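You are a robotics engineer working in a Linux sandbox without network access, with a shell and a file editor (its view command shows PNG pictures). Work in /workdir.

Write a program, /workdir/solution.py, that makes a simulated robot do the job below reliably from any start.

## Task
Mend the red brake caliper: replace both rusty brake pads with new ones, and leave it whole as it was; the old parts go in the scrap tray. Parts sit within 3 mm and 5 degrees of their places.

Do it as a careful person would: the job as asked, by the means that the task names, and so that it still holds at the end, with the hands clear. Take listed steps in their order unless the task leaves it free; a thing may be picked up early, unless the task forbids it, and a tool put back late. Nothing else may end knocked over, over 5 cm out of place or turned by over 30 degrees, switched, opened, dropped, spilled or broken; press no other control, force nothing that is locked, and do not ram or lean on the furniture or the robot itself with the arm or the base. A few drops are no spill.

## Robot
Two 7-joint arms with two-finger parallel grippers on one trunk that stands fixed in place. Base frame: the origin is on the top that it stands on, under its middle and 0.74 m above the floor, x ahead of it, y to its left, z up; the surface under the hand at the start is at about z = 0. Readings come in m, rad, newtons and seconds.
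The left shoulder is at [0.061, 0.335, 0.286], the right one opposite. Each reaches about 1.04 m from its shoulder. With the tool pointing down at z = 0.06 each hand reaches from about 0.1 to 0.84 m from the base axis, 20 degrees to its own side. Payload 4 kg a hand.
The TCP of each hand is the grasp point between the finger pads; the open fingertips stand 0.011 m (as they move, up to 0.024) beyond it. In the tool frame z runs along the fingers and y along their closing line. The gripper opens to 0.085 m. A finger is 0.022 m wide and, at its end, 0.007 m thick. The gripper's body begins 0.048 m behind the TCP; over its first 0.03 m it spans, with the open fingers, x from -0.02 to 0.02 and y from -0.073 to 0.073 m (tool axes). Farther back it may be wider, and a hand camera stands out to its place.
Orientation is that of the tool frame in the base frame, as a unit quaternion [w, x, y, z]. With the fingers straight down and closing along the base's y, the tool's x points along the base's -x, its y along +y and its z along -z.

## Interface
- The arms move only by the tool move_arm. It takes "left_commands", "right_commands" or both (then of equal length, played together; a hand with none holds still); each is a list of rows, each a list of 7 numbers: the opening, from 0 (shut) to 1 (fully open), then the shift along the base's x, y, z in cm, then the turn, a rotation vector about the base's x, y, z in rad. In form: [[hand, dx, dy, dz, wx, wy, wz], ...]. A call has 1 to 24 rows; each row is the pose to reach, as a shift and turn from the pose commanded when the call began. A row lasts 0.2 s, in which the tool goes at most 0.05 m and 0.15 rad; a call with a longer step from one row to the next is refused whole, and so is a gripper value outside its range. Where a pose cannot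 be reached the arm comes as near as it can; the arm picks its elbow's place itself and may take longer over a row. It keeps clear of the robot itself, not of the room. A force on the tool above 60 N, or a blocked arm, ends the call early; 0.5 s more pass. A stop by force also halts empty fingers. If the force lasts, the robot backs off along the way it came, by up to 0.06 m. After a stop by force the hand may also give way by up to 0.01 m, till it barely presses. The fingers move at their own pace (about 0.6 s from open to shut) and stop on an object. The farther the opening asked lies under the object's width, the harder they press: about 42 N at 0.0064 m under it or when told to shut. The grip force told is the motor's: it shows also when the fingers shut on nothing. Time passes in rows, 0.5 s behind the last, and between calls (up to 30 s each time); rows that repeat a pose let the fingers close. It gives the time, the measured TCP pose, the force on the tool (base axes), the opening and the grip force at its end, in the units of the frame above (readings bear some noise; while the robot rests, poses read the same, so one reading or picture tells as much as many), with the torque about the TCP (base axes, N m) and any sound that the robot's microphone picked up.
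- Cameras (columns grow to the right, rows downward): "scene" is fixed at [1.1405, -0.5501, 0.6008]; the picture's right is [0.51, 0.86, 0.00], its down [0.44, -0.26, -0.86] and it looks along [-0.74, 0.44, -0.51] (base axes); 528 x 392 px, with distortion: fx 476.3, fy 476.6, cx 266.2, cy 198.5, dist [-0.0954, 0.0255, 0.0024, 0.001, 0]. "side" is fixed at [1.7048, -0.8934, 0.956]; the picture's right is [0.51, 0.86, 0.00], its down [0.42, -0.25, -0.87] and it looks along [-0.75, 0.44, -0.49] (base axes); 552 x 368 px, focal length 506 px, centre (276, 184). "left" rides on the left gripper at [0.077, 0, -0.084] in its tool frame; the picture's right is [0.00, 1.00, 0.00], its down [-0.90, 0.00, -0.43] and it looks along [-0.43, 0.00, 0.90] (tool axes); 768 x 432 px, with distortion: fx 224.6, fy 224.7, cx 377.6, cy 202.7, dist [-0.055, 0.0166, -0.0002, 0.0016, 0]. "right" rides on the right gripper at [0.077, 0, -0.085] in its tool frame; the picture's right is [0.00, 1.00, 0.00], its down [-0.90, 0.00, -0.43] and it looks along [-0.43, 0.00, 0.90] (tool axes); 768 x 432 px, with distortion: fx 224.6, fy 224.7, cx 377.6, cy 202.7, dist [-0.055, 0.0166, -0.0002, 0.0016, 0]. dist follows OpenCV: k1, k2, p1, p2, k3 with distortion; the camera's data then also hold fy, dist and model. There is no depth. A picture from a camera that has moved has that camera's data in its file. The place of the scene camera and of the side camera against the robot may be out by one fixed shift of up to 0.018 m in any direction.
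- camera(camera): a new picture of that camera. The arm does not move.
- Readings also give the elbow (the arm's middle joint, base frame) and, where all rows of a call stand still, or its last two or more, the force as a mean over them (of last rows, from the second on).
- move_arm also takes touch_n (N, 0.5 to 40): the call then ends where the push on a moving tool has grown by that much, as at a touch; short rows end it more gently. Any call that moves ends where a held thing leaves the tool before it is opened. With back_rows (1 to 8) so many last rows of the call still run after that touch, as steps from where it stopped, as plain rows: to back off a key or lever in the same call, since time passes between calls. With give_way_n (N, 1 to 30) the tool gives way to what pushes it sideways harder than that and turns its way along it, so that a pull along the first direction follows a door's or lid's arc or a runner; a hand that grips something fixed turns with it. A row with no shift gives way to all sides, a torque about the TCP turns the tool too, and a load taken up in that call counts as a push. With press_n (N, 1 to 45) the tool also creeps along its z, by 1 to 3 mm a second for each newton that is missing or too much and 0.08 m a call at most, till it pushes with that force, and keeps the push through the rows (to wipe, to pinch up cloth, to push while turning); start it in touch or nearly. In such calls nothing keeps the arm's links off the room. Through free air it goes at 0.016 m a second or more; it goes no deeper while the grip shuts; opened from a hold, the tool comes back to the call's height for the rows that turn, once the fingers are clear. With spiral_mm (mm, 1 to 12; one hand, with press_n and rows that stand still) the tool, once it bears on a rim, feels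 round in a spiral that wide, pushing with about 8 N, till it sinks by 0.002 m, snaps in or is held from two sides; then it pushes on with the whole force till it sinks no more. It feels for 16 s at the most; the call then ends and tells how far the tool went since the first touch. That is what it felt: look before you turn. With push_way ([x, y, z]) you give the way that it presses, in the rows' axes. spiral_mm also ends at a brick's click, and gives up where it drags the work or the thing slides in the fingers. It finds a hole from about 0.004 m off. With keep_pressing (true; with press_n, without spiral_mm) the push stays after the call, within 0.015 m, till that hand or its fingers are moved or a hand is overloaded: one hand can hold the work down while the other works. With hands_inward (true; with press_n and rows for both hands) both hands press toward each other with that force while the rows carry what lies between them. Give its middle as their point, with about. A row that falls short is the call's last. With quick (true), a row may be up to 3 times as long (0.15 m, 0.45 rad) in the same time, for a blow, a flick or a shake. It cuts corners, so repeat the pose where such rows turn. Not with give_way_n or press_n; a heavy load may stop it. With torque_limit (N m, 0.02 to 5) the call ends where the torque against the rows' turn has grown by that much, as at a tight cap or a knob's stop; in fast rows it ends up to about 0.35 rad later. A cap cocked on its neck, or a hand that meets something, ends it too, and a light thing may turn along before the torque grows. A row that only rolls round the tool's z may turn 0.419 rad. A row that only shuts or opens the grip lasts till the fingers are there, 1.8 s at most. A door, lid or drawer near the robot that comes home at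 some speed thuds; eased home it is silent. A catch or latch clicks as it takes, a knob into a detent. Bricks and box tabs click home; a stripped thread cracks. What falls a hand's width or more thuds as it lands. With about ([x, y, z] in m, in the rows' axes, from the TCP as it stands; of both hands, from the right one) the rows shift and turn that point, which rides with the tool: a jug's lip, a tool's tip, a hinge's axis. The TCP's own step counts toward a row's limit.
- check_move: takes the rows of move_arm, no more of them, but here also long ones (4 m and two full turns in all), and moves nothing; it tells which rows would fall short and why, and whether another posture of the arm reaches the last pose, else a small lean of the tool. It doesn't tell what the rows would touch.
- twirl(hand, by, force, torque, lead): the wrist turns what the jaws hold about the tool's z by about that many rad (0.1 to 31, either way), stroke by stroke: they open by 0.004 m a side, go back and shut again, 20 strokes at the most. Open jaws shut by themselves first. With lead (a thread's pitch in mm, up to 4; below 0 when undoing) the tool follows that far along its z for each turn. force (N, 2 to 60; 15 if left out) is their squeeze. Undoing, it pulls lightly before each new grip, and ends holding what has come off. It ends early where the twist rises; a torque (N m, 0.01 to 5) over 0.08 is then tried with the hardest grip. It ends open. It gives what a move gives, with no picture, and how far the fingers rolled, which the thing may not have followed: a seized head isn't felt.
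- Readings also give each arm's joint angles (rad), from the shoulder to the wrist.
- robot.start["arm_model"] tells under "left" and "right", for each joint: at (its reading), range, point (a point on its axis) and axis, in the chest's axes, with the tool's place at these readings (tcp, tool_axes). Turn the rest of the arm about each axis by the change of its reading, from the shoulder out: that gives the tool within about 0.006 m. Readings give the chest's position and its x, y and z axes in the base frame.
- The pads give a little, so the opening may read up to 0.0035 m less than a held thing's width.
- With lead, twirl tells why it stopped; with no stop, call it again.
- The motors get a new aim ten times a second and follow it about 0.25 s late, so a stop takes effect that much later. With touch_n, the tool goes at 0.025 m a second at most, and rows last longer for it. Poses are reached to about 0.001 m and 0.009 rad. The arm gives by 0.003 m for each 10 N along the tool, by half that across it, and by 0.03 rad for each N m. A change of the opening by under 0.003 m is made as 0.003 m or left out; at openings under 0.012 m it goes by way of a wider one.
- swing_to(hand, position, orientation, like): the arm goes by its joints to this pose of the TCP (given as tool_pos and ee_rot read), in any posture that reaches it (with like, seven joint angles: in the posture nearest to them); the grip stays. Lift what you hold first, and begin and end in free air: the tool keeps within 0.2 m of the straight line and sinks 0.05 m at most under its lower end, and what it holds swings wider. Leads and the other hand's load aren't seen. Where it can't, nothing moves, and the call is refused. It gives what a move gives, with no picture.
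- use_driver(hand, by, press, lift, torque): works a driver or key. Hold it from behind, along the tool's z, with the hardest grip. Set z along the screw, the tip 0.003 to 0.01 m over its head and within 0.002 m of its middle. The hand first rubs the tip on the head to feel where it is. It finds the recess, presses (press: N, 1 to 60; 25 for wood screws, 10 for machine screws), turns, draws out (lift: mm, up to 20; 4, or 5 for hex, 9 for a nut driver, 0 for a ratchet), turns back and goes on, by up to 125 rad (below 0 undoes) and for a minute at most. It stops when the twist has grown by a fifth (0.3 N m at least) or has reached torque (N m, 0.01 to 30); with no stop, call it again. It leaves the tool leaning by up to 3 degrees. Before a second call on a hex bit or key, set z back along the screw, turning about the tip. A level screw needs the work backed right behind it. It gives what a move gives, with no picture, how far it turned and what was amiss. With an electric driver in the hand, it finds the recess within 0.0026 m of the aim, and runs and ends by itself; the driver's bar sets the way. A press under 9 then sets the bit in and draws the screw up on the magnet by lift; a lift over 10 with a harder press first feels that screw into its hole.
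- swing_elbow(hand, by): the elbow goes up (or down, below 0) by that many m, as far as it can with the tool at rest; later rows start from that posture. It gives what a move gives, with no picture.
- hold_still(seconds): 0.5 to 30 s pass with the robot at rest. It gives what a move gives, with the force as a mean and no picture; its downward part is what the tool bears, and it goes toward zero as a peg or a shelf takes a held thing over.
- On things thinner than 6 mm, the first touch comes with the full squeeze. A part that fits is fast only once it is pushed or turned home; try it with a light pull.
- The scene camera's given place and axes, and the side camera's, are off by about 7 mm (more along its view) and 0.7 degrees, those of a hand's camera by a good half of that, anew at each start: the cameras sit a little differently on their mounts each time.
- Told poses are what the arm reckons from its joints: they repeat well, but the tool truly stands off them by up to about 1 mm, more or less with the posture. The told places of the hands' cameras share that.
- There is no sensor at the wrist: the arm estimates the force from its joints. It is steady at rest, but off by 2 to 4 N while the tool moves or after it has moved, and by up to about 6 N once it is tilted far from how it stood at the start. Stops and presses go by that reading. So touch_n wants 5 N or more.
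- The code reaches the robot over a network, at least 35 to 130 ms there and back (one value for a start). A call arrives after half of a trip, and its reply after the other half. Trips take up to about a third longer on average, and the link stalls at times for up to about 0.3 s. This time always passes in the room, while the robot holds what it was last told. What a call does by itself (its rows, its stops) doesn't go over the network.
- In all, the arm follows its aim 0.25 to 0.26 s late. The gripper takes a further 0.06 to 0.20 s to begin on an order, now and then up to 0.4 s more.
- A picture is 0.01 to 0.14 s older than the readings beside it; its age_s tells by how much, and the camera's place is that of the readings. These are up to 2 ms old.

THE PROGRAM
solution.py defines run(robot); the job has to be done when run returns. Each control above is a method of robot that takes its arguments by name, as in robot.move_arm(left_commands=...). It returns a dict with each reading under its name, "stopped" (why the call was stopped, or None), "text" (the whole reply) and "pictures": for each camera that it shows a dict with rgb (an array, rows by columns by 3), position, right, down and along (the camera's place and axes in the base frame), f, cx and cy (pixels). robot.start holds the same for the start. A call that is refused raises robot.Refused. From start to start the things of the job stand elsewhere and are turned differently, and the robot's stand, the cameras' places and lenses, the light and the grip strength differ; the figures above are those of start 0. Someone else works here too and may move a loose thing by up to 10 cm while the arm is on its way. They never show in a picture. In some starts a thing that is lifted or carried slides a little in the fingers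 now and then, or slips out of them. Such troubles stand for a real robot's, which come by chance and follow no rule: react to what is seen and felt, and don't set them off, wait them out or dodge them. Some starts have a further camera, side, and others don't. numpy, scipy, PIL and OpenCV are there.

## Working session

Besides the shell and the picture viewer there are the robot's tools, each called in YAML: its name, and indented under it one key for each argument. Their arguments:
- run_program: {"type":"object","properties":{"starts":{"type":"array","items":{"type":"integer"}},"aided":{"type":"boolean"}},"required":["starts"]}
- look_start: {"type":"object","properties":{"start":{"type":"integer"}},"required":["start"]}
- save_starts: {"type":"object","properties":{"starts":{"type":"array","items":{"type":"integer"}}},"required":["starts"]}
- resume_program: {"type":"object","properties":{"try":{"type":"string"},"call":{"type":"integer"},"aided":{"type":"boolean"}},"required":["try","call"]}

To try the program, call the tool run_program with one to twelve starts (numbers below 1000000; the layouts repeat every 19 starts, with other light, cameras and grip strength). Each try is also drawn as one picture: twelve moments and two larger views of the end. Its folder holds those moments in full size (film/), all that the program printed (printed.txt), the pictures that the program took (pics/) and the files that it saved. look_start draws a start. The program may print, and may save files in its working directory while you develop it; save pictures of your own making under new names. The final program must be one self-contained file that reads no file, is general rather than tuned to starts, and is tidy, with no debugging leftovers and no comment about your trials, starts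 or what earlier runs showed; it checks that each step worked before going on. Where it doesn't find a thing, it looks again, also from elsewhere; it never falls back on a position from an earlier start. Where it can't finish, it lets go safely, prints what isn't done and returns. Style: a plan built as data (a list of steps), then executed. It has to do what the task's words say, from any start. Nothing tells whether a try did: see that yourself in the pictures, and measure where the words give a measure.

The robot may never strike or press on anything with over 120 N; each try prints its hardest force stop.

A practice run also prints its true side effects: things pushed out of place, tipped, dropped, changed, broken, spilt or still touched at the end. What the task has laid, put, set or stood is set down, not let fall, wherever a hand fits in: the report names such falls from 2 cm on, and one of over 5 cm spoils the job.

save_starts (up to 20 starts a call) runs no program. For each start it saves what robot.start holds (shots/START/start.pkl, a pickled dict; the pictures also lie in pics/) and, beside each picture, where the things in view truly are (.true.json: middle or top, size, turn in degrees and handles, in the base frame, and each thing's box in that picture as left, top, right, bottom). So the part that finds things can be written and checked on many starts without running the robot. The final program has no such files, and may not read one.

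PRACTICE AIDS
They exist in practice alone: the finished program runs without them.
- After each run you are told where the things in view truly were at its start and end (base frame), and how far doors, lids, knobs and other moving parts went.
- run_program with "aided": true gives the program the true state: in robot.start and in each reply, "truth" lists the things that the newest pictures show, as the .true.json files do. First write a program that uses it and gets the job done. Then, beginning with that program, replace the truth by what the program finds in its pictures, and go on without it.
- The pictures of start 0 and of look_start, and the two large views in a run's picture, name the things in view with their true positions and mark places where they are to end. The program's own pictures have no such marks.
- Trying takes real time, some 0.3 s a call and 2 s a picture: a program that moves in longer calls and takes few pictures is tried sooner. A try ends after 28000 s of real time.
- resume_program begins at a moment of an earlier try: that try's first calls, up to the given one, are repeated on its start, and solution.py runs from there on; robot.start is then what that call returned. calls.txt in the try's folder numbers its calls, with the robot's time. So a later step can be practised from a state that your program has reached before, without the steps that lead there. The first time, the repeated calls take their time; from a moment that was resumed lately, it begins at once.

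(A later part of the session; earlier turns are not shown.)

```bash
cd /workdir && cat src/c_vision.py
```

```text
# --------------------------------------------------------------------------------------- vision

# Redness, blueness and brightness (logarithms, against the bench's wood): middle and tolerance.
PALETTE = {
    "wood": ((0, 0, 0), (0.09, 0.14, 1.2)),
    "red": ((0.85, 0.2, -0.7), (0.5, 0.35, 1.6)),
    "blue": ((-0.7, 0.9, -0.6), (0.45, 0.45, 1.4)),
    "rust": ((0.2, 0.08, -0.75), (0.18, 0.14, 0.9)),
    "gold": ((0.05, -0.55, -0.2), (0.3, 0.36, 1.8)),
    "slate": ((-0.3, 0.4, -0.6), (0.12, 0.13, 1.0)),
    "steel": ((-0.2, 0.29, 0.15), (0.14, 0.17, 1.3)),
    "pale": ((-0.2, 0.27, 0.25), (0.12, 0.15, 0.7)),
    "dark": ((-0.17, 0.26, -1.1), (0.16, 0.18, 1.0)),
}
UNEXPLAINED = 0.4

# How far a thing may shift along and turn about each axis in a fit.
FLAT = np.array([1, 1, 0, 0, 0, 0.02])
FREE = np.array([1, 1, 1, 0.02, 0.02, 0.02])
SLACK = np.array([0.5, 0.5, 0.5, 0.004, 0.004, 0.004])
ALONG = np.array([1, 0, 0, 0, 0, 0])


def tones(rgb):
    red, green, blue = np.moveaxis(np.log(np.maximum(rgb, 0) + 6), -1, 0)
    return np.stack([red - green, blue - green, green], -1)


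def likeness(tone, colour):
    middle, tolerance = np.float32(PALETTE[colour])
    return 1 / (1 + (((tone - middle) / tolerance) ** 2).sum(-1) ** 2)


def cast(things, origin, rays):
    """For each ray, the colour of the first solid that it meets and how many ray lengths away."""
    colour, depth = np.full(len(rays), "", "U8"), np.full(len(rays), np.inf)
    for thing in things:
        start, ways = apply(inv(thing.pose), origin), rays @ thing.pose[:3, :3]
        near = np.flatnonzero(norm(np.cross(ways, thing.middle - start), axis=1) < thing.radius * norm(ways, axis=1))
        for solid in thing.solids if len(near) else ():
            slope = ways[near] @ solid.planes[:, :3].T + 1e-12
            reach = -(solid.planes[:, :3] @ start + solid.planes[:, 3]) / slope
            enter = np.where(slope < 0, reach, -np.inf).max(1)
            hit = (0 < enter) & (enter < np.where(slope > 0, reach, np.inf).min(1)) & (enter < depth[near])
            colour[near[hit]], depth[near[hit]] = solid.colour, enter[hit]
    return colour, depth


class View:
    """One picture without its distortion, with the pose of the camera that took it."""

    def __init__(self, picture, hand=None):
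        self.focal = np.array([picture["f"], picture.get("fy", picture["f"])])
        self.centre = np.array([picture["cx"], picture["cy"]])
        self.size = np.array(picture["rgb"].shape[1::-1])
        matrix = np.vstack([np.c_[np.diag(self.focal), self.centre], [0, 0, 1]])
        maps = cv2.initUndistortRectifyMap(matrix, np.array(picture.get("dist", np.zeros(5)), float), None, matrix,
                                           self.size.tolist(), cv2.CV_32F)
        self.rgb = cv2.remap(picture["rgb"], *maps, cv2.INTER_CUBIC, borderMode=cv2.BORDER_REPLICATE).astype(np.float32)
        axes = Rotation.from_matrix(np.c_[picture["right"], picture["down"], picture["along"]]).as_matrix()
        self.pose = frame(axes, 1000 * np.array(picture["position"]))
        self.fingers = [Thing("hand", hand_shape(hand.width), hand.pose)] if hand else []
        self.tones = tones(cv2.GaussianBlur(self.rgb, (0, 0), 0.6))

    def wood(self):
        """The tone of the bench: the commonest among the warm ones."""
        tone = self.tones[::4, ::4].reshape(-1, 3)
        tone = tone[(tone[:, 0] < 0.45) & (tone[:, 1] > -0.6) & (tone[:, 2] > 4)]
        warmth = tone[:, 0] - tone[:, 1]
        wood = np.median(tone[warmth > np.percentile(warmth, 85)], 0)
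        for _ in range(3):
            wood = np.median(tone[likeness(tone - wood, "wood") > 0.5], 0)
        return wood

    def project(self, points):
        """The pixels of points, and their depths."""
        local = apply(inv(self.pose), points)
        return local[..., :2] / np.maximum(local[..., 2:], 1) * self.focal + self.centre, local[..., 2]

    def shows(self, pixels, border=0):
        return np.all((pixels >= border) & (pixels <= self.size - 1 - border), -1)

    def rays(self, pixels):
        return np.c_[(pixels - self.centre) / self.focal, np.ones(len(pixels))] @ self.pose[:3, :3].T

    def cast(self, things, pixels):
        return cast([*things, *self.fingers], self.pose[:3, 3], self.rays(pixels))

    def outline(self, thing, others):
        """Points on the thing's visible borders: their places, pixels, outward normals and colours."""
        found = []
        for solid in thing.solids:
            points = apply(thing.pose, solid.points)
            pixels, depth = self.project(points)
            if not solid.crisp or depth.min() < 20:
                continue
            first = cv2.convexHull(pixels.astype(np.float32), returnPoints=False).ravel()
            second = np.roll(first, -1)
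            ways = pixels[second] - pixels[first]
            marks = np.r_[0, np.cumsum(norm(ways, axis=1))]
            spots = np.arange(1, marks[-1], max(2, marks[-1] / 150))
            edge = np.searchsorted(marks, spots) - 1
            share = ((spots - marks[edge]) / np.diff(marks)[edge])[:, None]
            found.append((points[first[edge]] * (1 - share) + points[second[edge]] * share,
                          ways[edge, ::-1] * [1, -1] / np.diff(marks)[edge, None], np.full(len(edge), solid.colour, "U8")))
        if not found:
            return (), (), (), ()
        points, normals, own = map(np.concatenate, zip(*found))
        pixels, depth = self.project(points)
        probes = pixels + np.array([-2, -0.4, 0.6, 2.5])[:, None, None] * normals
        colour, far = (a.reshape(4, -1) for a in self.cast([thing, *others], probes.reshape(-1, 2)))
        keep = (self.shows(pixels, 8) & (colour[:2] == own).all(0) & (far[1] > depth - 12)
                & ((colour[2:] != own) & (colour[2:] != "hand") & (far[2:] > depth - 3)).all(0))
        return points[keep], pixels[keep], normals[keep], own[keep]

    def edges(self, pixels, normals, colours, reach):
        """How far along each normal the nearest edge lies that has the colour inside, and how clear it is."""
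        steps = np.arange(-reach - 1, reach + 1.01, 0.5)
        line = pixels[:, None] + normals[:, None] * steps[:, None]
        profile = sum(cv2.remap(self.rgb, (line + side * normals[:, None, ::-1] * [-1, 1]).astype(np.float32), None,
                                cv2.INTER_CUBIC) for side in (-1, 0, 1)) / 3
        change = norm(profile[:, 2:] - profile[:, :-2], axis=2)
        before, here, after = change[:, :-2], change[:, 1:-1], change[:, 2:]
        tone = cv2.remap(self.tones, line.astype(np.float32), None, cv2.INTER_LINEAR)
        own = sum(likeness(tone, colour) * (colours == colour)[:, None] for colour in set(colours))
        merit = (np.minimum(here, 40) * (here >= np.maximum(before, after)) * (own[:, :-4] > own[:, 4:] - 0.1)
                 * np.exp(-1.4 * (steps[2:-2] / reach) ** 2))
        best = np.arange(len(pixels)), merit.argmax(1)
        before, here, after = before[best], here[best], after[best]
        return (steps[2:-2][best[1]] + 0.25 * (before - after) / np.minimum(before - 2 * here + after, -1e-6),
                np.minimum(here / 25, 1) * (merit[best] > 3))


def refine(thing, views, others, pivot, spread, lens_spread=(0,) * 6, reaches=(4, 3, 2, 2)):
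    """Moves the thing till its outline lies on the pictures' edges.

    It may shift along and turn about the pivot's axes by about spread; with lens_spread, the camera
    moves on its mount too. Gives the share of the outline that lies on edges, and the camera's move.
    """
    scale, total = np.r_[spread, lens_spread].astype(float), np.zeros(12)
    start, cameras, fit = thing.pose, [view.pose for view in views], 0
    for reach in reaches:
        rows = []
        for view in views:
            points, pixels, normals, colours = view.outline(thing, others)
            if len(points):
                seen, held = apply(inv(view.pose), points), apply(inv(pivot), points)
                slope = normals * view.focal / seen[:, 2:]
                slope = np.c_[slope, -(slope * seen[:, :2]).sum(1) / seen[:, 2]]
                turned = slope @ view.pose[:3, :3].T @ pivot[:3, :3]
                rows.append(np.c_[turned, np.cross(held, turned), -slope, -np.cross(seen, slope),
                                  np.transpose(view.edges(pixels, normals, colours, reach))])
        if not rows:
            break
        rows = np.vstack(rows)
        slopes, offsets, trust, step = rows[:, :12] * scale, rows[:, 12], rows[:, 13], np.zeros(12)
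        for _ in range(8):
            weights = trust / (1 + ((offsets - slopes @ step) / max(0.7, reach / 3)) ** 2) ** 2
            step = np.linalg.solve(slopes.T * weights @ slopes + np.eye(12), slopes.T * weights @ offsets - total)
        total += step
        fit = np.mean(trust * (np.abs(offsets - slopes @ step) < 1))
        thing.pose = pivot @ nudge((total * scale)[:6]) @ inv(pivot) @ start
        for view, camera in zip(views, cameras):
            view.pose = camera @ nudge((total * scale)[6:])
    return fit, nudge((total * scale)[6:])


def best_fit(thing, views, others, starts, spread, axes=np.eye(3), reaches=(6, 4, 3, 2)):
    """Refines the thing from each of the starts, leaves it at the best result and gives that one's fit."""
    results = []
    for start in starts:
        thing.pose = start
        results.append((refine(thing, views, others, frame(axes, thing.centre), spread, reaches=reaches)[0], thing.pose))
    fit, thing.pose = max(results, key=lambda result: result[0])
    return fit


class Evidence:
    """How much better a thing at some pose explains one view than the scene without it does."""

    def __init__(self, view, thing, others, places, margin, is_free):
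        self.view = view
        points, normals, colours, self.area = thing.skin
        coloured = np.isin(colours, list(PALETTE))
        self.points, self.normals = points[coloured], normals[coloured]
        names, self.colours = np.unique(colours[coloured], return_inverse=True)
        pixels, depth = view.project(places)
        pad = (thing.radius + margin) * 1.4 * view.focal / np.maximum(depth, 30)[:, None]
        self.low = np.clip((pixels - pad).min(0), 0, view.size - 2).astype(int)
        high = np.clip((pixels + pad).max(0), self.low + 1, view.size).astype(int)
        self.stride = int(np.sqrt(np.prod(high - self.low) / 90000)) + 1
        grid = np.stack(np.meshgrid(*map(np.arange, self.low, high, [self.stride] * 2)), -1)
        tone, pixels = view.tones[grid[..., 1], grid[..., 0]], grid.reshape(-1, 2)
        expected, depth = view.cast(others, pixels)
        rays, origin = view.rays(pixels), view.pose[:3, 3]
        bench = -origin[2] / np.minimum(rays[:, 2], -1e-3)
        if is_free:
            expected[(expected == "") & is_free(origin + rays * bench[:, None])] = "wood"
        expected, self.depth = expected.reshape(grid.shape[:2]), np.minimum(depth, bench).reshape(grid.shape[:2])
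        explained = np.full(expected.shape, 1 if is_free else UNEXPLAINED, np.float32)
        for colour in set(expected.ravel()) & set(PALETTE):
            explained[expected == colour] = np.maximum(likeness(tone[expected == colour], colour), UNEXPLAINED)
        self.match = np.array([likeness(tone, name) for name in names])
        self.gain = self.match - explained
        self.surprise = self.gain[list(names).index(thing.solids[0].colour)]

    def hints(self, count):
        """Points of the known scene in front of which the thing's main colour shows unexpectedly."""
        weights = np.maximum(cv2.blur(self.surprise, (2, 2)) - 0.15, 0).ravel().astype(float) ** 2
        if not weights.any():
            return np.zeros((0, 3))
        row, column = np.unravel_index(np.searchsorted(np.cumsum(weights) / weights.sum(), (np.arange(count) + 0.5) / count),
                                       self.depth.shape)
        rays = self.view.rays(np.c_[column, row] * self.stride + self.low)
        return self.view.pose[:3, 3] + rays * self.depth[row, column, None]

    def weigh(self, poses):
        """For each pose, in pixels: the gain, the area of the right colour, and the area in sight."""
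        relative = (inv(self.view.pose) @ poses).astype(np.float32)
        seen = apply(relative, self.points)
        facing = -np.einsum("nij,nij->ni", seen, self.normals @ np.swapaxes(relative[:, :3, :3], 1, 2))
        depth = np.maximum(seen[..., 2], 20)
        cells = np.rint((seen[..., :2] / depth[..., None] * self.view.focal + self.view.centre - self.low) / self.stride)
        column, row = np.moveaxis(np.clip(cells, 0, np.array(self.depth.shape[::-1]) - 1).astype(int), -1, 0)
        visible = (column == cells[..., 0]) & (row == cells[..., 1]) & (depth < self.depth[row, column] + 3)
        area = np.maximum(facing, 0) * visible * self.area * self.view.focal.prod() / depth ** 3
        return np.stack([(area * self.gain[self.colours, row, column]).sum(1),
                         (area * self.match[self.colours, row, column]).sum(1), area.sum(1)], -1)


def search(thing, views, others, guesses, axes, spread, is_free=None):
    """Moves the thing to the pose near one of the guesses that explains the views best.

    It may shift along and turn about the axes by about spread. Gives the gain for each pixel that the
    thing covers, and the share of those that have the right colour.
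    """
    guesses, random = np.array(guesses), np.random.default_rng(0)
    places = apply(guesses, thing.middle[None])[:, 0]
    evidence = [Evidence(view, thing, others, places, 3 * max(spread[:3]), is_free) for view in views]

    def weigh(poses):
        return np.vstack([sum(e.weigh(poses[k:k + 1000]) for e in evidence) for k in range(0, len(poses), 1000)])

    best = guesses[np.argsort(-weigh(guesses)[:, 0])[:24]]
    for round_ in range(12 if np.any(spread) else 0):
        tries = max(30, 160 // len(best))
        steps = random.normal(size=(len(best), tries, 2, 3)) * np.reshape(spread, (2, 3)) * 0.78 ** round_ @ axes.T
        steps[:, 0] = 0
        turns = Rotation.from_rotvec(steps[:, :, 1].reshape(-1, 3)).as_matrix().reshape(len(best), tries, 3, 3)
        poses = np.repeat(best[:, None], tries, 1)
        poses[..., :3, :3] = turns @ poses[..., :3, :3]
        poses[..., :3, 3] += steps[:, :, 0] + (best[:, None, :3, :3] - poses[..., :3, :3]) @ thing.middle
        gains = weigh(poses.reshape(-1, 4, 4))[:, 0].reshape(len(best), tries)
        order = np.argsort(-gains.max(1))[:max(2, int(len(best) * 0.75))]
        best = poses[order, gains.argmax(1)[order]]
    thing.pose = best[0]
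    gain, match, area = weigh(best[:1])[0]
    return gain / (area + 30), match / (area + 30)
```

```bash
cd /workdir && cat src/d_arm.py src/e_bench.py
```

```text
# ------------------------------------------------------------------------------------------ arm

class Hand:
    """One arm, moved to absolute poses. Its postures are reckoned with the elbow straight up."""

    WIDE = 85

    def __init__(self, robot, side):
        self.robot, self.side = robot, side
        model = robot.start["arm_model"][side]
        chest = frame(np.transpose(robot.start["chest axes"]), 1000 * np.array(robot.start["chest position"]))
        joints = apply(chest, 1000 * np.array(model["point"] + [model["tcp"]]))
        self.shoulder = np.r_[joints[0, :2], joints[1, 2]]
        self.links = norm(np.diff([self.shoulder, *joints[[3, 5, 7]]], axis=0), axis=1)
        sense = np.sign(model["axis"][0][2])
        self.senses = np.array([sense, 1, -sense, 1, -sense, 1, -sense])
        self.limits = np.array(model["range"])
        self.heard, self.troubles = "", []
        self.note(robot.start)
        self.aim, self.opening = self.pose, min(self.width, self.WIDE)
        self.mount = inv(self.pose) @ View(robot.start["pictures"][side]).pose

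    def note(self, reply):
        w, x, y, z = reply[self.side + "_ee_rot"]
        self.pose = frame(Rotation.from_quat([x, y, z, w]).as_matrix(), 1000 * np.array(reply[self.side + "_tool_pos"]))
        self.width = 1000 * reply[self.side + "_width"]
        self.force, self.elbow = np.array(reply[self.side + "_force"]), 1000 * np.array(reply[self.side + "_elbow"])
        self.angles = np.array(reply[self.side + "_joint angles"]) * self.senses
        self.stopped, self.text = reply["stopped"], reply["text"]
        self.heard += "".join(line for line in self.text.splitlines() if line.startswith("heard"))

    def picture(self):
        return self.robot.camera(camera=self.side)["pictures"][self.side]

    def posture(self, poses):
        """The joint angles for one pose or a stack of them, mirrored to be alike for both arms."""
        upper, fore, hand = self.links
        wrist = poses[..., :3, 3] - hand * poses[..., :3, 2] - self.shoulder
        span = np.clip(norm(wrist, axis=-1), upper - fore + 1, upper + fore)
        swing = np.arctan2(wrist[..., 1], wrist[..., 0])
        bend = np.arccos(np.clip((span ** 2 - upper ** 2 - fore ** 2) / (2 * upper * fore), -1, 1))
        lean = (np.arctan2(norm(wrist[..., :2], axis=-1), wrist[..., 2])
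                - np.arctan2(fore * np.sin(bend), upper + fore * np.cos(bend)))
        forearm = Rotation.from_euler("ZY", np.c_[swing.ravel(), (lean + bend).ravel()]).inv().as_matrix()
        rest = forearm.reshape(*swing.shape, 3, 3) @ poses[..., :3, :3]
        roll = np.arctan2(rest[..., 1, 2], rest[..., 0, 2])
        over = np.abs(roll) > np.pi / 2
        pitch = np.arccos(np.clip(rest[..., 2, 2], -1, 1)) * np.where(over, -1, 1)
        spin = np.arctan2(-rest[..., 2, 1], rest[..., 2, 0])
        return np.stack([swing, lean, 0 * lean, bend, wrap(roll + over * np.pi), pitch, wrap(spin + over * np.pi)], -1)

    def pose_at(self, angles):
        swing, lean, _, bend, roll, pitch, spin = np.degrees(angles)
        upper, fore, hand = self.links
        return (shift(*self.shoulder) @ turn("z", swing) @ turn("y", lean) @ shift(z=upper) @ turn("y", bend)
                @ shift(z=fore) @ turn("z", roll) @ turn("y", pitch) @ turn("z", spin + 180) @ shift(z=hand))

    def strain(self, poses):
        """A cost that grows toward the joints' ends and where things went wrong; infinite out of reach."""
        angles = self.posture(poses)
        room = np.minimum(angles - self.limits[:, 0], self.limits[:, 1] - angles) - [0, 0.2, 0, 0, 0, 0.1, 0.12]
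        room[..., 0] = 1.7 - np.abs(angles[..., 0] - 0.22 * np.sign(self.shoulder[1]))
        room[..., 3] = np.minimum(angles[..., 3] - 0.25, self.limits[3, 1] - 0.05 - angles[..., 3])
        cost = (np.clip(1 - room / [0.2, 0.3, 0.3, 0.2, 0.3, 0.3, 0.5], 0, 1) ** 2).sum(-1)
        for trouble in self.troubles:
            cost = cost + np.maximum(1.5 - norm((poses - trouble) * [2, 2, 2, 0.015], axis=(-2, -1)), 0)
        return np.where(room.min(-1) > 0, cost, np.inf)

    def is_wound(self):
        """Whether the wrist has turned over or the elbow has sunk to the side."""
        swing, lean = np.degrees(self.posture(self.pose)[:2])
        elbow = self.shoulder + apply(turn("z", swing) @ turn("y", lean), (0, 0, self.links[0]))
        return abs(self.angles[4]) > 2.1 or norm(elbow - self.elbow) > 220

    def sweep(self, goal):
        """The poses on the way to the goal as the joints turn evenly. The wrist passes straight only unrolled."""
        start, end = self.posture(self.aim), self.posture(goal)
        if abs(start[5]) > 0.3 and abs(self.angles[4] - start[4]) > np.pi / 2:
            start[4:] = start[4] - np.pi * np.sign(start[4]), -start[5], start[6] + np.pi
        start[6] += 2 * np.pi * np.round((self.angles[4] + self.angles[6] - start[4] - start[6]) / (2 * np.pi))
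        stations = np.linspace(start, end, 4)
        if start[5] * end[5] < 0:
            stations[1:3, 4:6] = (0, start[5]), (0, end[5])
        legs = [np.linspace(a, b, int(norm((b - a) * [25, 25, 0, 20, 10, 12, 9])) + 1, endpoint=False)
                for a, b in zip(stations, stations[1:])]
        return [*map(self.pose_at, np.vstack(legs)), goal]

    def play(self, poses, **options):
        """Runs one row to each pose and tells whether that went without a stop."""
        for first in range(0, len(poses), 20):
            part = poses[first:first + 20]
            rows = [[self.opening / self.WIDE, *(gap(self.aim, pose) / [10, 10, 10, 1, 1, 1]).tolist()] for pose in part]
            self.note(self.robot.move_arm(**{self.side + "_commands": rows}, **options))
            self.aim = self.pose if self.stopped or "out of reach" in self.text else part[-1]
            if self.aim is not part[-1]:
                return False
        return True

    def move(self, *goals, pace=35, **options):
        """Goes straight from goal to goal, by at most pace a row."""
        rows = []
        for start, goal in zip((self.aim, *goals), goals):
            step = gap(start, goal)
            count = int(np.ceil(max(norm(step[:3]) / pace, norm(step[3:]) / 0.13)))
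            rows += [blend(start, goal, k / count) for k in range(1, count + 1)]
        return self.play(rows or [self.aim], **options)

    def settle(self, goal):
        """In free air, takes out what is left of the miss."""
        for _ in range(3):
            miss = gap(self.pose, goal)
            if norm(miss[:3]) < 0.6 and norm(miss[3:]) < 0.008:
                break
            self.aim = self.pose
            self.move(goal)

    def jaws(self, opening):
        self.opening = float(np.clip(opening, 0, self.WIDE))
        self.play([self.aim])

    def swing(self, goal):
        """Goes to the goal by the joints, ending with the elbow up; tells whether it could."""
        x, y, z, w = Rotation.from_matrix(goal[:3, :3]).as_quat().tolist()
        try:
            self.note(self.robot.swing_to(hand=self.side, position=(goal[:3, 3] / 1000).tolist(), orientation=[w, x, y, z],
                                          like=(self.posture(goal) * self.senses).tolist()))
        except self.robot.Refused:
            return False
        self.aim = self.pose
        return not self.stopped


# ---------------------------------------------------------------------------------------- bench

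class Bench:
    """What stands where. Whatever is neither bare wood nor a known thing counts as a steep hill."""

    CELL, HALF, HILL = 5, 1100, 290

    def __init__(self):
        line = np.arange(-self.HALF, self.HALF, self.CELL, float)
        self.grid = np.stack(np.meshgrid(line, line, [0], indexing="ij"), -1)[:, :, 0]
        self.wood = self.free = np.zeros(self.grid.shape[:2], bool)
        self.hills = np.full(self.free.shape, self.HILL)
        self.things = []

    def cells(self, points):
        cells = np.clip(np.rint((points[..., :2] + self.HALF) / self.CELL), 0, len(self.grid) - 1).astype(int)
        return cells[..., 0], cells[..., 1]

    def others(self, *things):
        return [thing for thing in self.things if thing.pose is not None and thing not in things]

    def is_free(self, points):
        return self.free[self.cells(points)]

    def distance(self, mask):
        """For each cell of the mask, how far it is to the nearest cell outside it."""
        return cv2.distanceTransform(mask.astype(np.uint8), cv2.DIST_L2, 5) * self.CELL

    def footprints(self, things):
        mask = np.zeros(self.free.shape, np.uint8)
        for thing in things:
            cells = np.int32(self.cells(apply(thing.pose, thing.corners))[::-1]).T
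            cv2.fillConvexPoly(mask, cv2.convexHull(np.ascontiguousarray(cells)), 1)
        return mask > 0

    def paint(self, view, colour, height=0):
        """Where on a level plane the view shows the colour; not a number where it shows nothing."""
        plane = self.grid + [0, 0, height]
        pixels, depth = view.project(plane)
        near = view.shows(pixels) & (depth > 0) & (norm(plane - view.pose[:3, 3], axis=-1) < 3 * view.pose[2, 3])
        column, row = np.rint(pixels[near]).astype(int).T
        painted = np.full(self.free.shape, np.nan, np.float32)
        painted[near] = likeness(view.tones[row, column], colour)
        return painted

    def learn(self, views):
        """Marks as free the bench that the views show, and the bench under the known things."""
        for view in views:
            self.wood = self.wood | (cv2.morphologyEx(np.uint8(self.paint(view, "wood") > 0.5), cv2.MORPH_OPEN, np.ones((3, 3))) > 0)
        known = self.distance(~self.footprints(self.others())) < 15
        self.free = cv2.morphologyEx(np.uint8(self.free | self.wood | known), cv2.MORPH_CLOSE, np.ones((5, 5))) > 0
        self.hills = np.minimum(4 * self.distance(~self.free), self.HILL)

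    def patches(self, thing, marks, count=3):
        """Poses at which the thing's footprint covers a patch of marks that has none around it."""
        middle, half, merits = len(self.grid) // 2, thing.corners[:, :2].max(0), []
        near = self.grid[middle - 30:middle + 31, middle - 30:middle + 31]
        for yaw in range(0, 180, 10):
            beyond = (np.abs(apply(turn("z", -yaw), near)[..., :2]) - half).max(-1)
            inside, around = beyond < -5, (beyond > 10) & (beyond < 30)
            merits.append(cv2.filter2D(np.float32(marks), -1, inside / inside.sum() - 2 * around / around.sum()))
        yaws, merit = 10 * np.argmax(merits, 0), np.max(merits, 0)
        for _ in range(count):
            cell = np.unravel_index(merit.argmax(), merit.shape)
            merit[norm(self.grid - self.grid[cell], axis=-1) < 100] = -np.inf
            yield shift(*self.grid[cell]) @ turn("z", yaws[cell])

    def clearance(self, points, things, hilly=True, far=30):
        """How far each point is from the bench and the things, up to far; negative inside them."""
        flat = points.reshape(-1, 3)
        room = np.minimum(flat[:, 2] - hilly * self.hills[self.cells(flat)], far)
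        for thing in things:
            local = apply(inv(thing.pose), flat)
            near = np.flatnonzero(np.all((local > thing.corners.min(0) - far) & (local < thing.corners.max(0) + far), 1))
            for solid in thing.solids if len(near) else ():
                room[near] = np.minimum(room[near], (local[near] @ solid.planes[:, :3].T + solid.planes[:, 3]).max(1))
        return room.reshape(points.shape[:-1])

    def spots(self, part, rest, near):
        """Poses in which the part would rest well clear of everything, and a cost for each."""
        room = np.minimum(self.distance(self.free) - 25, self.distance(~self.footprints(self.others(part))))
        places = self.grid[::4, ::4][room[::4, ::4] > 30]
        places = places[np.argsort(norm(places - near, axis=1))[:300]]
        turns = np.array([turn("z", yaw) @ rest for yaw in range(0, 360, 30)])
        poses = (np.array([shift(*place) for place in places]).reshape(-1, 1, 4, 4) @ turns).reshape(-1, 4, 4)
        least = room[self.cells(apply(poses, part.hull))].min(1)
        costs = norm(poses[:, :2, 3] - near[:2], axis=1) / 150 + np.clip(50 - least, 0, None) / 20
        return poses[least > 18], costs[least > 18]


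# ---------------------------------------------------------------------------------------- parts

# The tool's pose in the part's frame, the part's width there, the opening to come with, how far the
# hand may stay above that pose, a cost, and whether the part can be put into the caliper like that.
Grip = namedtuple("Grip", "pose width opening rise cost exact")

# The way into a seat as offsets from it, the height from which on the part has entered, the force
# that then takes it home, and the sound that tells so.
Entry = namedtuple("Entry", "way entered force sound")


def reach_for(point, lean, yaw, depth):
    """A tool pose that comes down on the point, which ends up depth beyond its centre point."""
    return shift(*point) @ lean @ turn("z", yaw) @ DOWN @ shift(z=-depth)


class Part(Thing):
    """A loose thing with its ways to be held and to lie, the handiest one first."""

    TWINS = (np.eye(4),)

    def __init__(self, name, solids, grips, lies):
        super().__init__(name, solids)
        self.seat = None
        self.grips = [grip._replace(pose=twin @ grip.pose) for grip in grips for twin in self.TWINS]
        self.rests = [shift(*-apply(lie, self.middle)[:2], -apply(lie, self.corners)[:, 2].min()) @ lie for lie in lies]
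        self.hull = np.vstack([self.skin[0][::8], self.corners[ConvexHull(self.corners).vertices]])

    def is_at(self, pose, millimetres, degrees):
        return any(norm(apply(pose @ twin, self.middle) - self.centre) < millimetres
                   and norm(gap(pose @ twin, self.pose)[3:]) < np.radians(degrees) for twin in self.TWINS)

    def is_seated(self):
        return self.is_at(self.seat, 2.2, 4.5)

    def targets(self):
        """The ways to bring the part to its seat, each as the poses to pass, and their costs."""
        return [[self.seat @ twin] for twin in self.TWINS], 0

    def fittings(self):
        """The poses in the caliper that the part may have if it is near where it is believed to be."""
        return [self.seat] if norm(self.seat[:2, 3] - self.pose[:2, 3]) < 30 else []

    def levelled(self):
        """The pose with the part turned onto the nearest of its rests, and by how many degrees."""
        tilts = [(twin @ inv(rest))[:3, 2] for twin in self.TWINS for rest in self.rests]
        up = max((self.pose[:3, :3] @ tilt for tilt in tilts), key=lambda up: up[2])
        axis, angle = np.cross(up, [0, 0, 1]), np.arccos(min(up[2], 1))
        tilt = nudge([0, 0, 0, *axis / (norm(axis) + 1e-9) * angle])
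        return shift(*self.centre) @ tilt @ shift(*-self.centre) @ self.pose, np.degrees(angle)


class Pad(Part):
    """It enters clear of the caliper's bosses, and then slides down along them."""

    ENTRY = Entry([(4, 0, 72), (4, 0, 52), (-0.4, 0, 52)], 24, 18, "")

    def __init__(self, name, colour, thickness):
        faces, edges = (thickness, thickness + 11, 3), (76, Hand.WIDE, 13)
        grips = [Grip(reach_for((thickness / 2, 0, 40), turn("x", lean), yaw, 17), *faces, abs(lean) / 20, True)
                 for lean in (0, -5, 5, -12, 12) for yaw in (90, -90)]
        grips += [Grip(reach_for((thickness / 2, side * 22, 28), turn("x", -side * lean), yaw, 12), *faces, 2, False)
                  for side in SIDES for lean in (45, 90, 135) for yaw in (90, -90)]
        grips += [Grip(reach_for((4, 0, 34), turn("y", lean), yaw, 7), *edges, 1.5, False)
                  for lean in (0, -20, 20, -45, 45, -65, 65, -90, 90, -115, 115, -135, 135) for yaw in (0, 180)]
        super().__init__(name, pad_shape(colour, thickness), grips, [np.eye(4), turn("y", 90), turn("y", -90)])


class Clip(Part):
    TWINS = np.eye(4), turn("z", 180)
    ENTRY = Entry([(-1.5, 0, 30), (-1.5, 0, 19), (0, 0, 19)], 12, 40, "snap")

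    def __init__(self, name):
        grips = [Grip(reach_for((0, 0, 8), turn("y", -lean), yaw, 19), 20, 34, 12, cost + (yaw != 0), lean < 50)
                 for lean, cost in ((30, 0), (20, 0.6), (45, 0.6), (0, 1), (65, 2), (90, 2), (120, 2)) for yaw in (0, 180)]
        super().__init__(name, clip_shape(), grips, [turn("y", 90)])


class Spring(Part):
    TWINS = np.eye(4), turn("z", 180)
    ENTRY = Entry([(0, 0, 30), (0, 0, 12)], 1.8, 0, "")

    def __init__(self, name):
        grips = [Grip(reach_for((0, 0, 16), turn("z", yaw) @ turn("y", lean), 0, 18), 14, 26, 3, abs(lean) / 20 + yaw / 180, abs(lean) < 30)
                 for yaw in (0, 90) for lean in (0, -20, 20, -45, 45)]
        super().__init__(name, spring_shape(), grips, [np.eye(4)])


class Pin(Part):
    """Being round, it is always reckoned as turned so that its y axis is level."""

    ROLLS = 0, -12, 12, -22, 22, -30, 30

    def __init__(self, name):
        grips = [grip._replace(cost=grip.cost + cost, rise=7, exact=cost < 1)
                 for station, width, cost in ((3, 6, 0), (14, 6, 0.6), (45, 11, 1.5), (-22, 6, 3))
                 for grip in self.grips_at(station, width, (0,) if cost < 1 else (0, -24, 24))]
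        super().__init__(name, pin_shape(), grips, [turn("y", -PIN_SLOPE)])
        self.pushed_from = np.inf

    @staticmethod
    def grips_at(station, width, rolls=ROLLS, depth=17):
        return [Grip(reach_for((station, 0, 0), turn("x", roll) @ turn("y", pitch), yaw, depth), width, width + 15, 0,
                     abs(roll) / 20 + abs(pitch) / 15 + (yaw == 0) / 4, True)
                for roll in rolls for pitch in (0, -15, 15) for yaw in (180, 0)]

    def unroll(self, up=(0, 0, 1)):
        _, y, z = np.array(up) @ self.pose[:3, :3]
        self.pose = self.pose @ turn("x", np.degrees(np.arctan2(-y, z)))

    def stand_out(self):
        """How far the pin stands out of its seat, or None if it is not in that hole."""
        pose = inv(self.seat) @ self.pose
        return pose[0, 3] if pose[0, 3] < 88 and norm(pose[1:3, 3]) < 6 and pose[0, 0] > 0.99 else None

    def stroke(self, start, end, swing, roll=0):
        """The poses that the pin passes when it is worked along its hole."""
        return [self.seat @ shift(out) @ turn("x", roll + angle) for out in (start, end) for angle in (0, -swing, swing)]

    def targets(self):
        return [self.stroke(97, 50, 14, roll) for roll in self.ROLLS], np.abs(self.ROLLS) / 20

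    def fittings(self):
        out = self.stand_out()
        return [] if out is None else [self.seat @ shift(near) for near in range(0, 88, 2)]

    def is_at(self, pose, millimetres, degrees):
        return norm(pose[:3, 3] - self.pose[:3, 3]) < millimetres and pose[:3, 0] @ self.pose[:3, 0] > np.cos(np.radians(degrees))

    def is_seated(self):
        return self.is_at(self.seat, 1.5, 4.5)

    def levelled(self):
        self.unroll()
        return super().levelled()


@cache
def hand_points(opening):
    """Points on the fingers, the camera and the wrist, in the tool's frame."""
    solids = hand_shape(opening)
    wrist = [Solid("hand", box((35, 100), both(25), (-112, -68))), Solid("hand", lathe(2, (0, 0), (-80, 42), (-140, 50), (-330, 50))),
             Solid("hand", lathe(2, (0, 0), (-135, 70), (-185, 70)))]
    return np.vstack([*(solid.points for solid in solids + wrist), surface(solids[1::2], 5)[0],
                      surface(solids[::2], 12)[0], surface(wrist, 28)[0]])
```

```bash
cd /workdir && cat src/f_worker.py
```

```text
# --------------------------------------------------------------------------------------- worker

Choice = namedtuple("Choice", "grip goal cost")


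def back(poses):
    return poses @ shift(z=-25)


def hover(poses):
    """Where the tool waits before it comes to a pose, and after it has left it."""
    return raised(back(poses), 45)


class Worker:
    """The working arm and its camera, with the looks and moves that all steps are made of."""

    def __init__(self, hand, bench, body):
        self.hand, self.bench, self.body = hand, bench, body
        self.lens, self.wood = np.eye(4), None
        self.held = self.grip = None

    # Moving

    def room(self, poses, opening, *ignored, load=False):
        """How far the hand, and perhaps its load, stay from everything at each of the poses."""
        points = hand_points(round(opening))
        if load and self.held:
            points = np.vstack([points, apply(inv(self.grip.pose), self.held.hull)])
        return self.bench.clearance(apply(poses, points), self.bench.others(self.held, *ignored)).min(-1)

    def expect(self, went=True, otherwise="the arm was stopped"):
        """Checks that a move went through and that the load is still there."""
        if self.held:
            self.held.pose = self.hand.pose @ inv(self.grip.pose)
            if not self.is_holding():
                raise Mishap(f"the {self.held.name} slipped out of the fingers")
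        if not went:
            raise Mishap(otherwise)

    def is_holding(self):
        return abs(self.hand.width - self.grip.width) < 3.5 and "left the tool" not in self.hand.text

    def route(self, goal):
        """A way to the goal that rises over whatever stands between."""
        path = np.array(self.hand.sweep(goal))
        lifts, tight = np.zeros(len(path)), np.arange(len(path))
        while len(tight) and lifts.max() < Bench.HILL:
            tight = tight[self.room(raised(path[tight], lifts[tight]), self.hand.width, self.body, load=True) < 14]
            lifts[tight] += 12
        lifts = maximum_filter1d(lifts, 3)
        return *raised(path, np.minimum(np.maximum.accumulate(lifts), np.maximum.accumulate(lifts[::-1])[::-1])), goal

    def travel(self, goal):
        """Goes through free air and tells whether it got there; where the arm falls short, it tries on from there."""
        for _ in range(3):
            self.unwind()
            self.hand.move(*self.route(goal))
            self.expect(not self.hand.stopped)
            there = norm(gap(self.hand.pose, goal) * [1, 1, 1, 100, 100, 100]) < 8
            if there and not self.hand.is_wound():
                break
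        return there

    def go(self, goal):
        if not self.travel(goal):
            self.hand.troubles.append(goal)
            raise Mishap("the arm cannot get there")

    def feel(self, *goals, force=9, pace=5):
        """Moves gently and tells whether it got through. The force reading wavers, so a touch has to recur."""
        for goal in goals:
            for _ in range(4):
                start = self.hand.pose
                if self.hand.move(goal, pace=pace, touch_n=force):
                    break
                self.expect("out of reach" not in self.hand.text)
                if norm(gap(start, self.hand.pose)[:3]) < 4:
                    return False
                self.hand.move(blend(self.hand.pose, start, 2 / norm(gap(start, self.hand.pose)[:3])))
            else:
                return False
        self.expect()
        return True

    def unwind(self):
        """High over the bench, brings an arm that has wound itself up back to its usual posture."""
        hand = self.hand
        if hand.is_wound():
            hand.move(raised(hand.aim, max(0, 330 - hand.aim[2, 3])))
            hand.swing(self.home())
            self.expect()

    def home(self):
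        """A pose high over the bench, at a comfortable distance from the shoulder."""
        way = self.hand.pose[:2, 3] - self.hand.shoulder[:2]
        yaw = np.degrees(np.arctan2(way[1], way[0]))
        return shift(*self.hand.shoulder[:2], 350) @ turn("z", yaw) @ shift(420) @ turn("z", 180) @ DOWN

    # Looking

    def picture(self):
        view = View(self.hand.picture(), self.hand)
        self.wood = view.wood() if self.wood is None else self.wood
        view.tones -= self.wood
        view.pose = view.pose @ self.lens
        return view

    def viewpoints(self, target, distance, count, *ignored):
        """Tool poses from which the camera sees the target from so many sides."""
        sides = np.array(list(itertools.product(range(0, 360, 15), (65, 78, 52))))
        cameras = np.array([shift(*target) @ turn("z", azimuth) @ turn("y", elevation + 90) @ turn("z", 90) @ shift(z=-distance)
                            for azimuth, elevation in sides])
        poses = cameras @ inv(self.hand.mount)
        sight = target + (cameras[:, None, :3, 3] - target) * np.linspace(25 / distance, 1, 20)[:, None]
        costs = (self.hand.strain(poses) + np.abs(sides[:, 1] - 65) / 30
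                 + 0.15 * np.abs(self.hand.posture(poses) - self.hand.posture(self.hand.aim)).sum(1)
                 + 2 * (self.bench.clearance(sight, self.bench.others(self.held, *ignored)).min(1) < 0))
        costs[self.room(poses, self.hand.opening if not self.held else self.hand.width, load=True) < 15] = np.inf
        chosen = []
        while len(chosen) < count and np.isfinite(costs.min()):
            chosen.append(costs.argmin())
            apart = np.abs(wrap(np.radians(sides[:, 0] - sides[chosen[-1], 0])))
            costs = costs + np.where(apart < 0.3, np.inf, 5 * np.maximum(1 - apart / min(2 * np.pi / count, 1.6), 0))
        return sorted(poses[chosen], key=lambda pose: self.hand.posture(pose)[6])

    def look(self, target, distance, count, *ignored):
        """Pictures of the target from several sides, from farther off if the arm cannot come that near."""
        if not self.held:
            self.hand.opening = Hand.WIDE
        for stretch in (1, 1.25, 1.6, 0.8, 2.2):
            poses = self.viewpoints(target, distance * stretch, count, *ignored)
            if len(poses) >= min(count, 2):
                break
        views = []
        for pose in poses:
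            self.travel(pose)
            views.append(self.picture())
        return views

    def check_pin(self):
        """Looks at the held pin, and takes account of it if it has slid lengthwise in the fingers."""
        pin, expected = self.held, self.held.pose
        guesses = [expected @ shift(slide) for slide in range(-40, 41, 2)]
        search(pin, [self.picture()], self.bench.others(pin), guesses, expected[:3, :3], (1, 0.5, 0, 0, 0, 0.005))
        slide = (inv(expected) @ pin.pose)[0, 3]
        if abs(slide) > 2:
            self.grip = self.grip._replace(pose=shift(-slide) @ self.grip.pose)
        self.expect()

    # Handling

    def reachable(self, part, pose, grips):
        """Those of the grips that can be had on the part at a pose, each just clear of what it lies on."""
        tools = pose @ np.array([grip.pose for grip in grips]).reshape(-1, 4, 4)
        costs = [grip.cost for grip in grips] + self.hand.strain(tools) + self.hand.strain(hover(tools))
        for k in np.argsort(costs)[:np.isfinite(costs).sum()]:
            grip, tries = grips[k], raised(tools[k], np.arange(grips[k].rise + 1))
            rooms = np.minimum(self.room(tries, grip.width, part), self.room(tries, grip.opening, part))
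            tool = tries[np.argmax(rooms >= min(rooms.max(), 0.9))]
            if rooms.max() > 0.3 and self.room(np.array([back(tool), hover(tool)]), grip.opening, part).min() > 2:
                yield grip._replace(pose=inv(pose) @ tool, cost=costs[k])

    def pair(self, part, grips, goals, costs=0, loosely=False, is_good=None):
        """The grip and the goal that strain the arm least and bump into nothing, or None.

        The grips come by rising cost, and each goal is a series of poses that the part has to pass.
        Where it is set down loosely, the fingertips may touch a little before it does.
        """
        best, goals = Choice(None, None, np.inf), np.array(goals)
        for grip in grips if len(goals) else ():
            if grip.cost >= best.cost:
                break
            tools = raised(goals @ grip.pose, loosely * (grip.rise + 1))
            totals = grip.cost + costs + self.hand.strain(tools).max(1) + self.hand.strain(hover(tools[:, 0]))
            for k in np.argsort(totals)[:300]:
                if totals[k] >= best.cost:
                    break
                leaving = np.array([tools[k, 0], back(tools[k, 0]), hover(tools[k, 0])])
                if (self.room(leaving, grip.opening, part).min() > 1 and self.room(tools[k], grip.width, part).min() > 1
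                        and (not is_good or is_good(goals[k, 0]))):
                    best = Choice(grip, goals[k, 0], totals[k])
        return best if best.grip else None

    def choose(self, part, grips, *goals):
        """Pairs a goal with a grip that can be had on the part where it is; in the hand, it keeps its grip."""
        return self.pair(part, [self.grip] if self.held else self.reachable(part, part.pose, grips), *goals)

    def approach(self, pose):
        """Comes gently from above to a pose."""
        self.expect(self.hand.move(hover(pose)))
        self.expect(self.feel(back(pose), pose @ shift(z=-2)), "the way down is blocked")
        self.hand.settle(pose)

    def grasp(self, part, grip):
        hand, pose = self.hand, part.pose @ grip.pose
        hand.opening = grip.opening
        self.go(hover(pose))
        hand.jaws(grip.opening)
        self.approach(pose)
        hand.jaws(0)
        miss = gap(np.eye(4), inv(pose) @ hand.pose) * [1, 0, 1, 0, 1, 0]
        self.held, self.grip = part, grip._replace(pose=grip.pose @ nudge(miss), cost=0)
        self.expect()

    def lift(self):
        goal = raised(self.hand.aim, 70)
        self.expect(self.feel(goal, force=15, pace=8) or self.hand.move(goal, pace=4), f"the {self.held.name} is stuck")

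    def release(self):
        """Opens the fingers and takes them away."""
        self.hand.jaws(self.grip.opening)
        self.held = None
        self.expect(self.hand.move(back(self.hand.aim), hover(self.hand.aim), pace=10))

    def set_down(self, goal):
        """Lowers the load onto the bench or the tray till it touches."""
        pose = goal @ self.grip.pose
        self.expect(self.feel(raised(pose, self.grip.rise + 5)), "the way down is blocked")
        touched = not self.feel(raised(pose, -10), force=6, pace=2.5)
        self.expect(touched, f"the {self.held.name} did not come to rest")
        self.release()

    def twist(self, axis, distance, lead, swing):
        """Works the held pin along its hole, turning it to and fro; gives how far the hand got."""
        hand, sense = self.hand, np.sign(distance)
        hold, last, trim, done = inv(axis) @ hand.aim, np.zeros(4), np.zeros(2), [0]
        while done[-1] < abs(distance) - 0.3 and (len(done) < 8 or done[-1] > done[-7] + 1):
            target = np.r_[sense * min(done[-1] + lead, abs(distance) + 2), trim, swing * (-1) ** len(done)]
            count = max(3, int(np.ceil(abs(target[3] - last[3]) / 7)))
            stroke = np.linspace(last, target, count + 1)[1:]
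            self.expect(hand.play([axis @ shift(*row[:3]) @ turn("x", row[3]) @ hold for row in stroke]))
            reached = (inv(axis) @ hand.pose @ inv(hold))[:3, 3]
            last, trim = target, np.clip(trim - 0.3 * reached[1:], -3, 3)
            done.append(sense * reached[0])
        self.expect(hand.move(axis @ shift(sense * done[-1]) @ hold))
        return done[-1]

    def shove(self, axis, distance):
        """Pushes against the axis with shut fingers, a little harder each time, till nothing gives."""
        hand, start = self.hand, self.hand.pose
        hold, trim, done, lag = inv(axis) @ hand.aim, np.zeros(2), 0, 0
        while done < distance + 3:
            ahead = min(done + min(lag + 8, 18), distance + 12)
            self.expect(hand.move(axis @ shift(-ahead, *trim) @ hold, pace=4))
            reached = gap(start, hand.pose)[:3] @ axis[:3, :3]
            if -reached[0] < done + 0.7 and lag > 7:
                break
            done, trim = -reached[0], np.clip(trim - 0.7 * reached[1:], -6, 6)
            lag = ahead - done
        self.expect(hand.move(axis @ shift(5 - done) @ hold))
```

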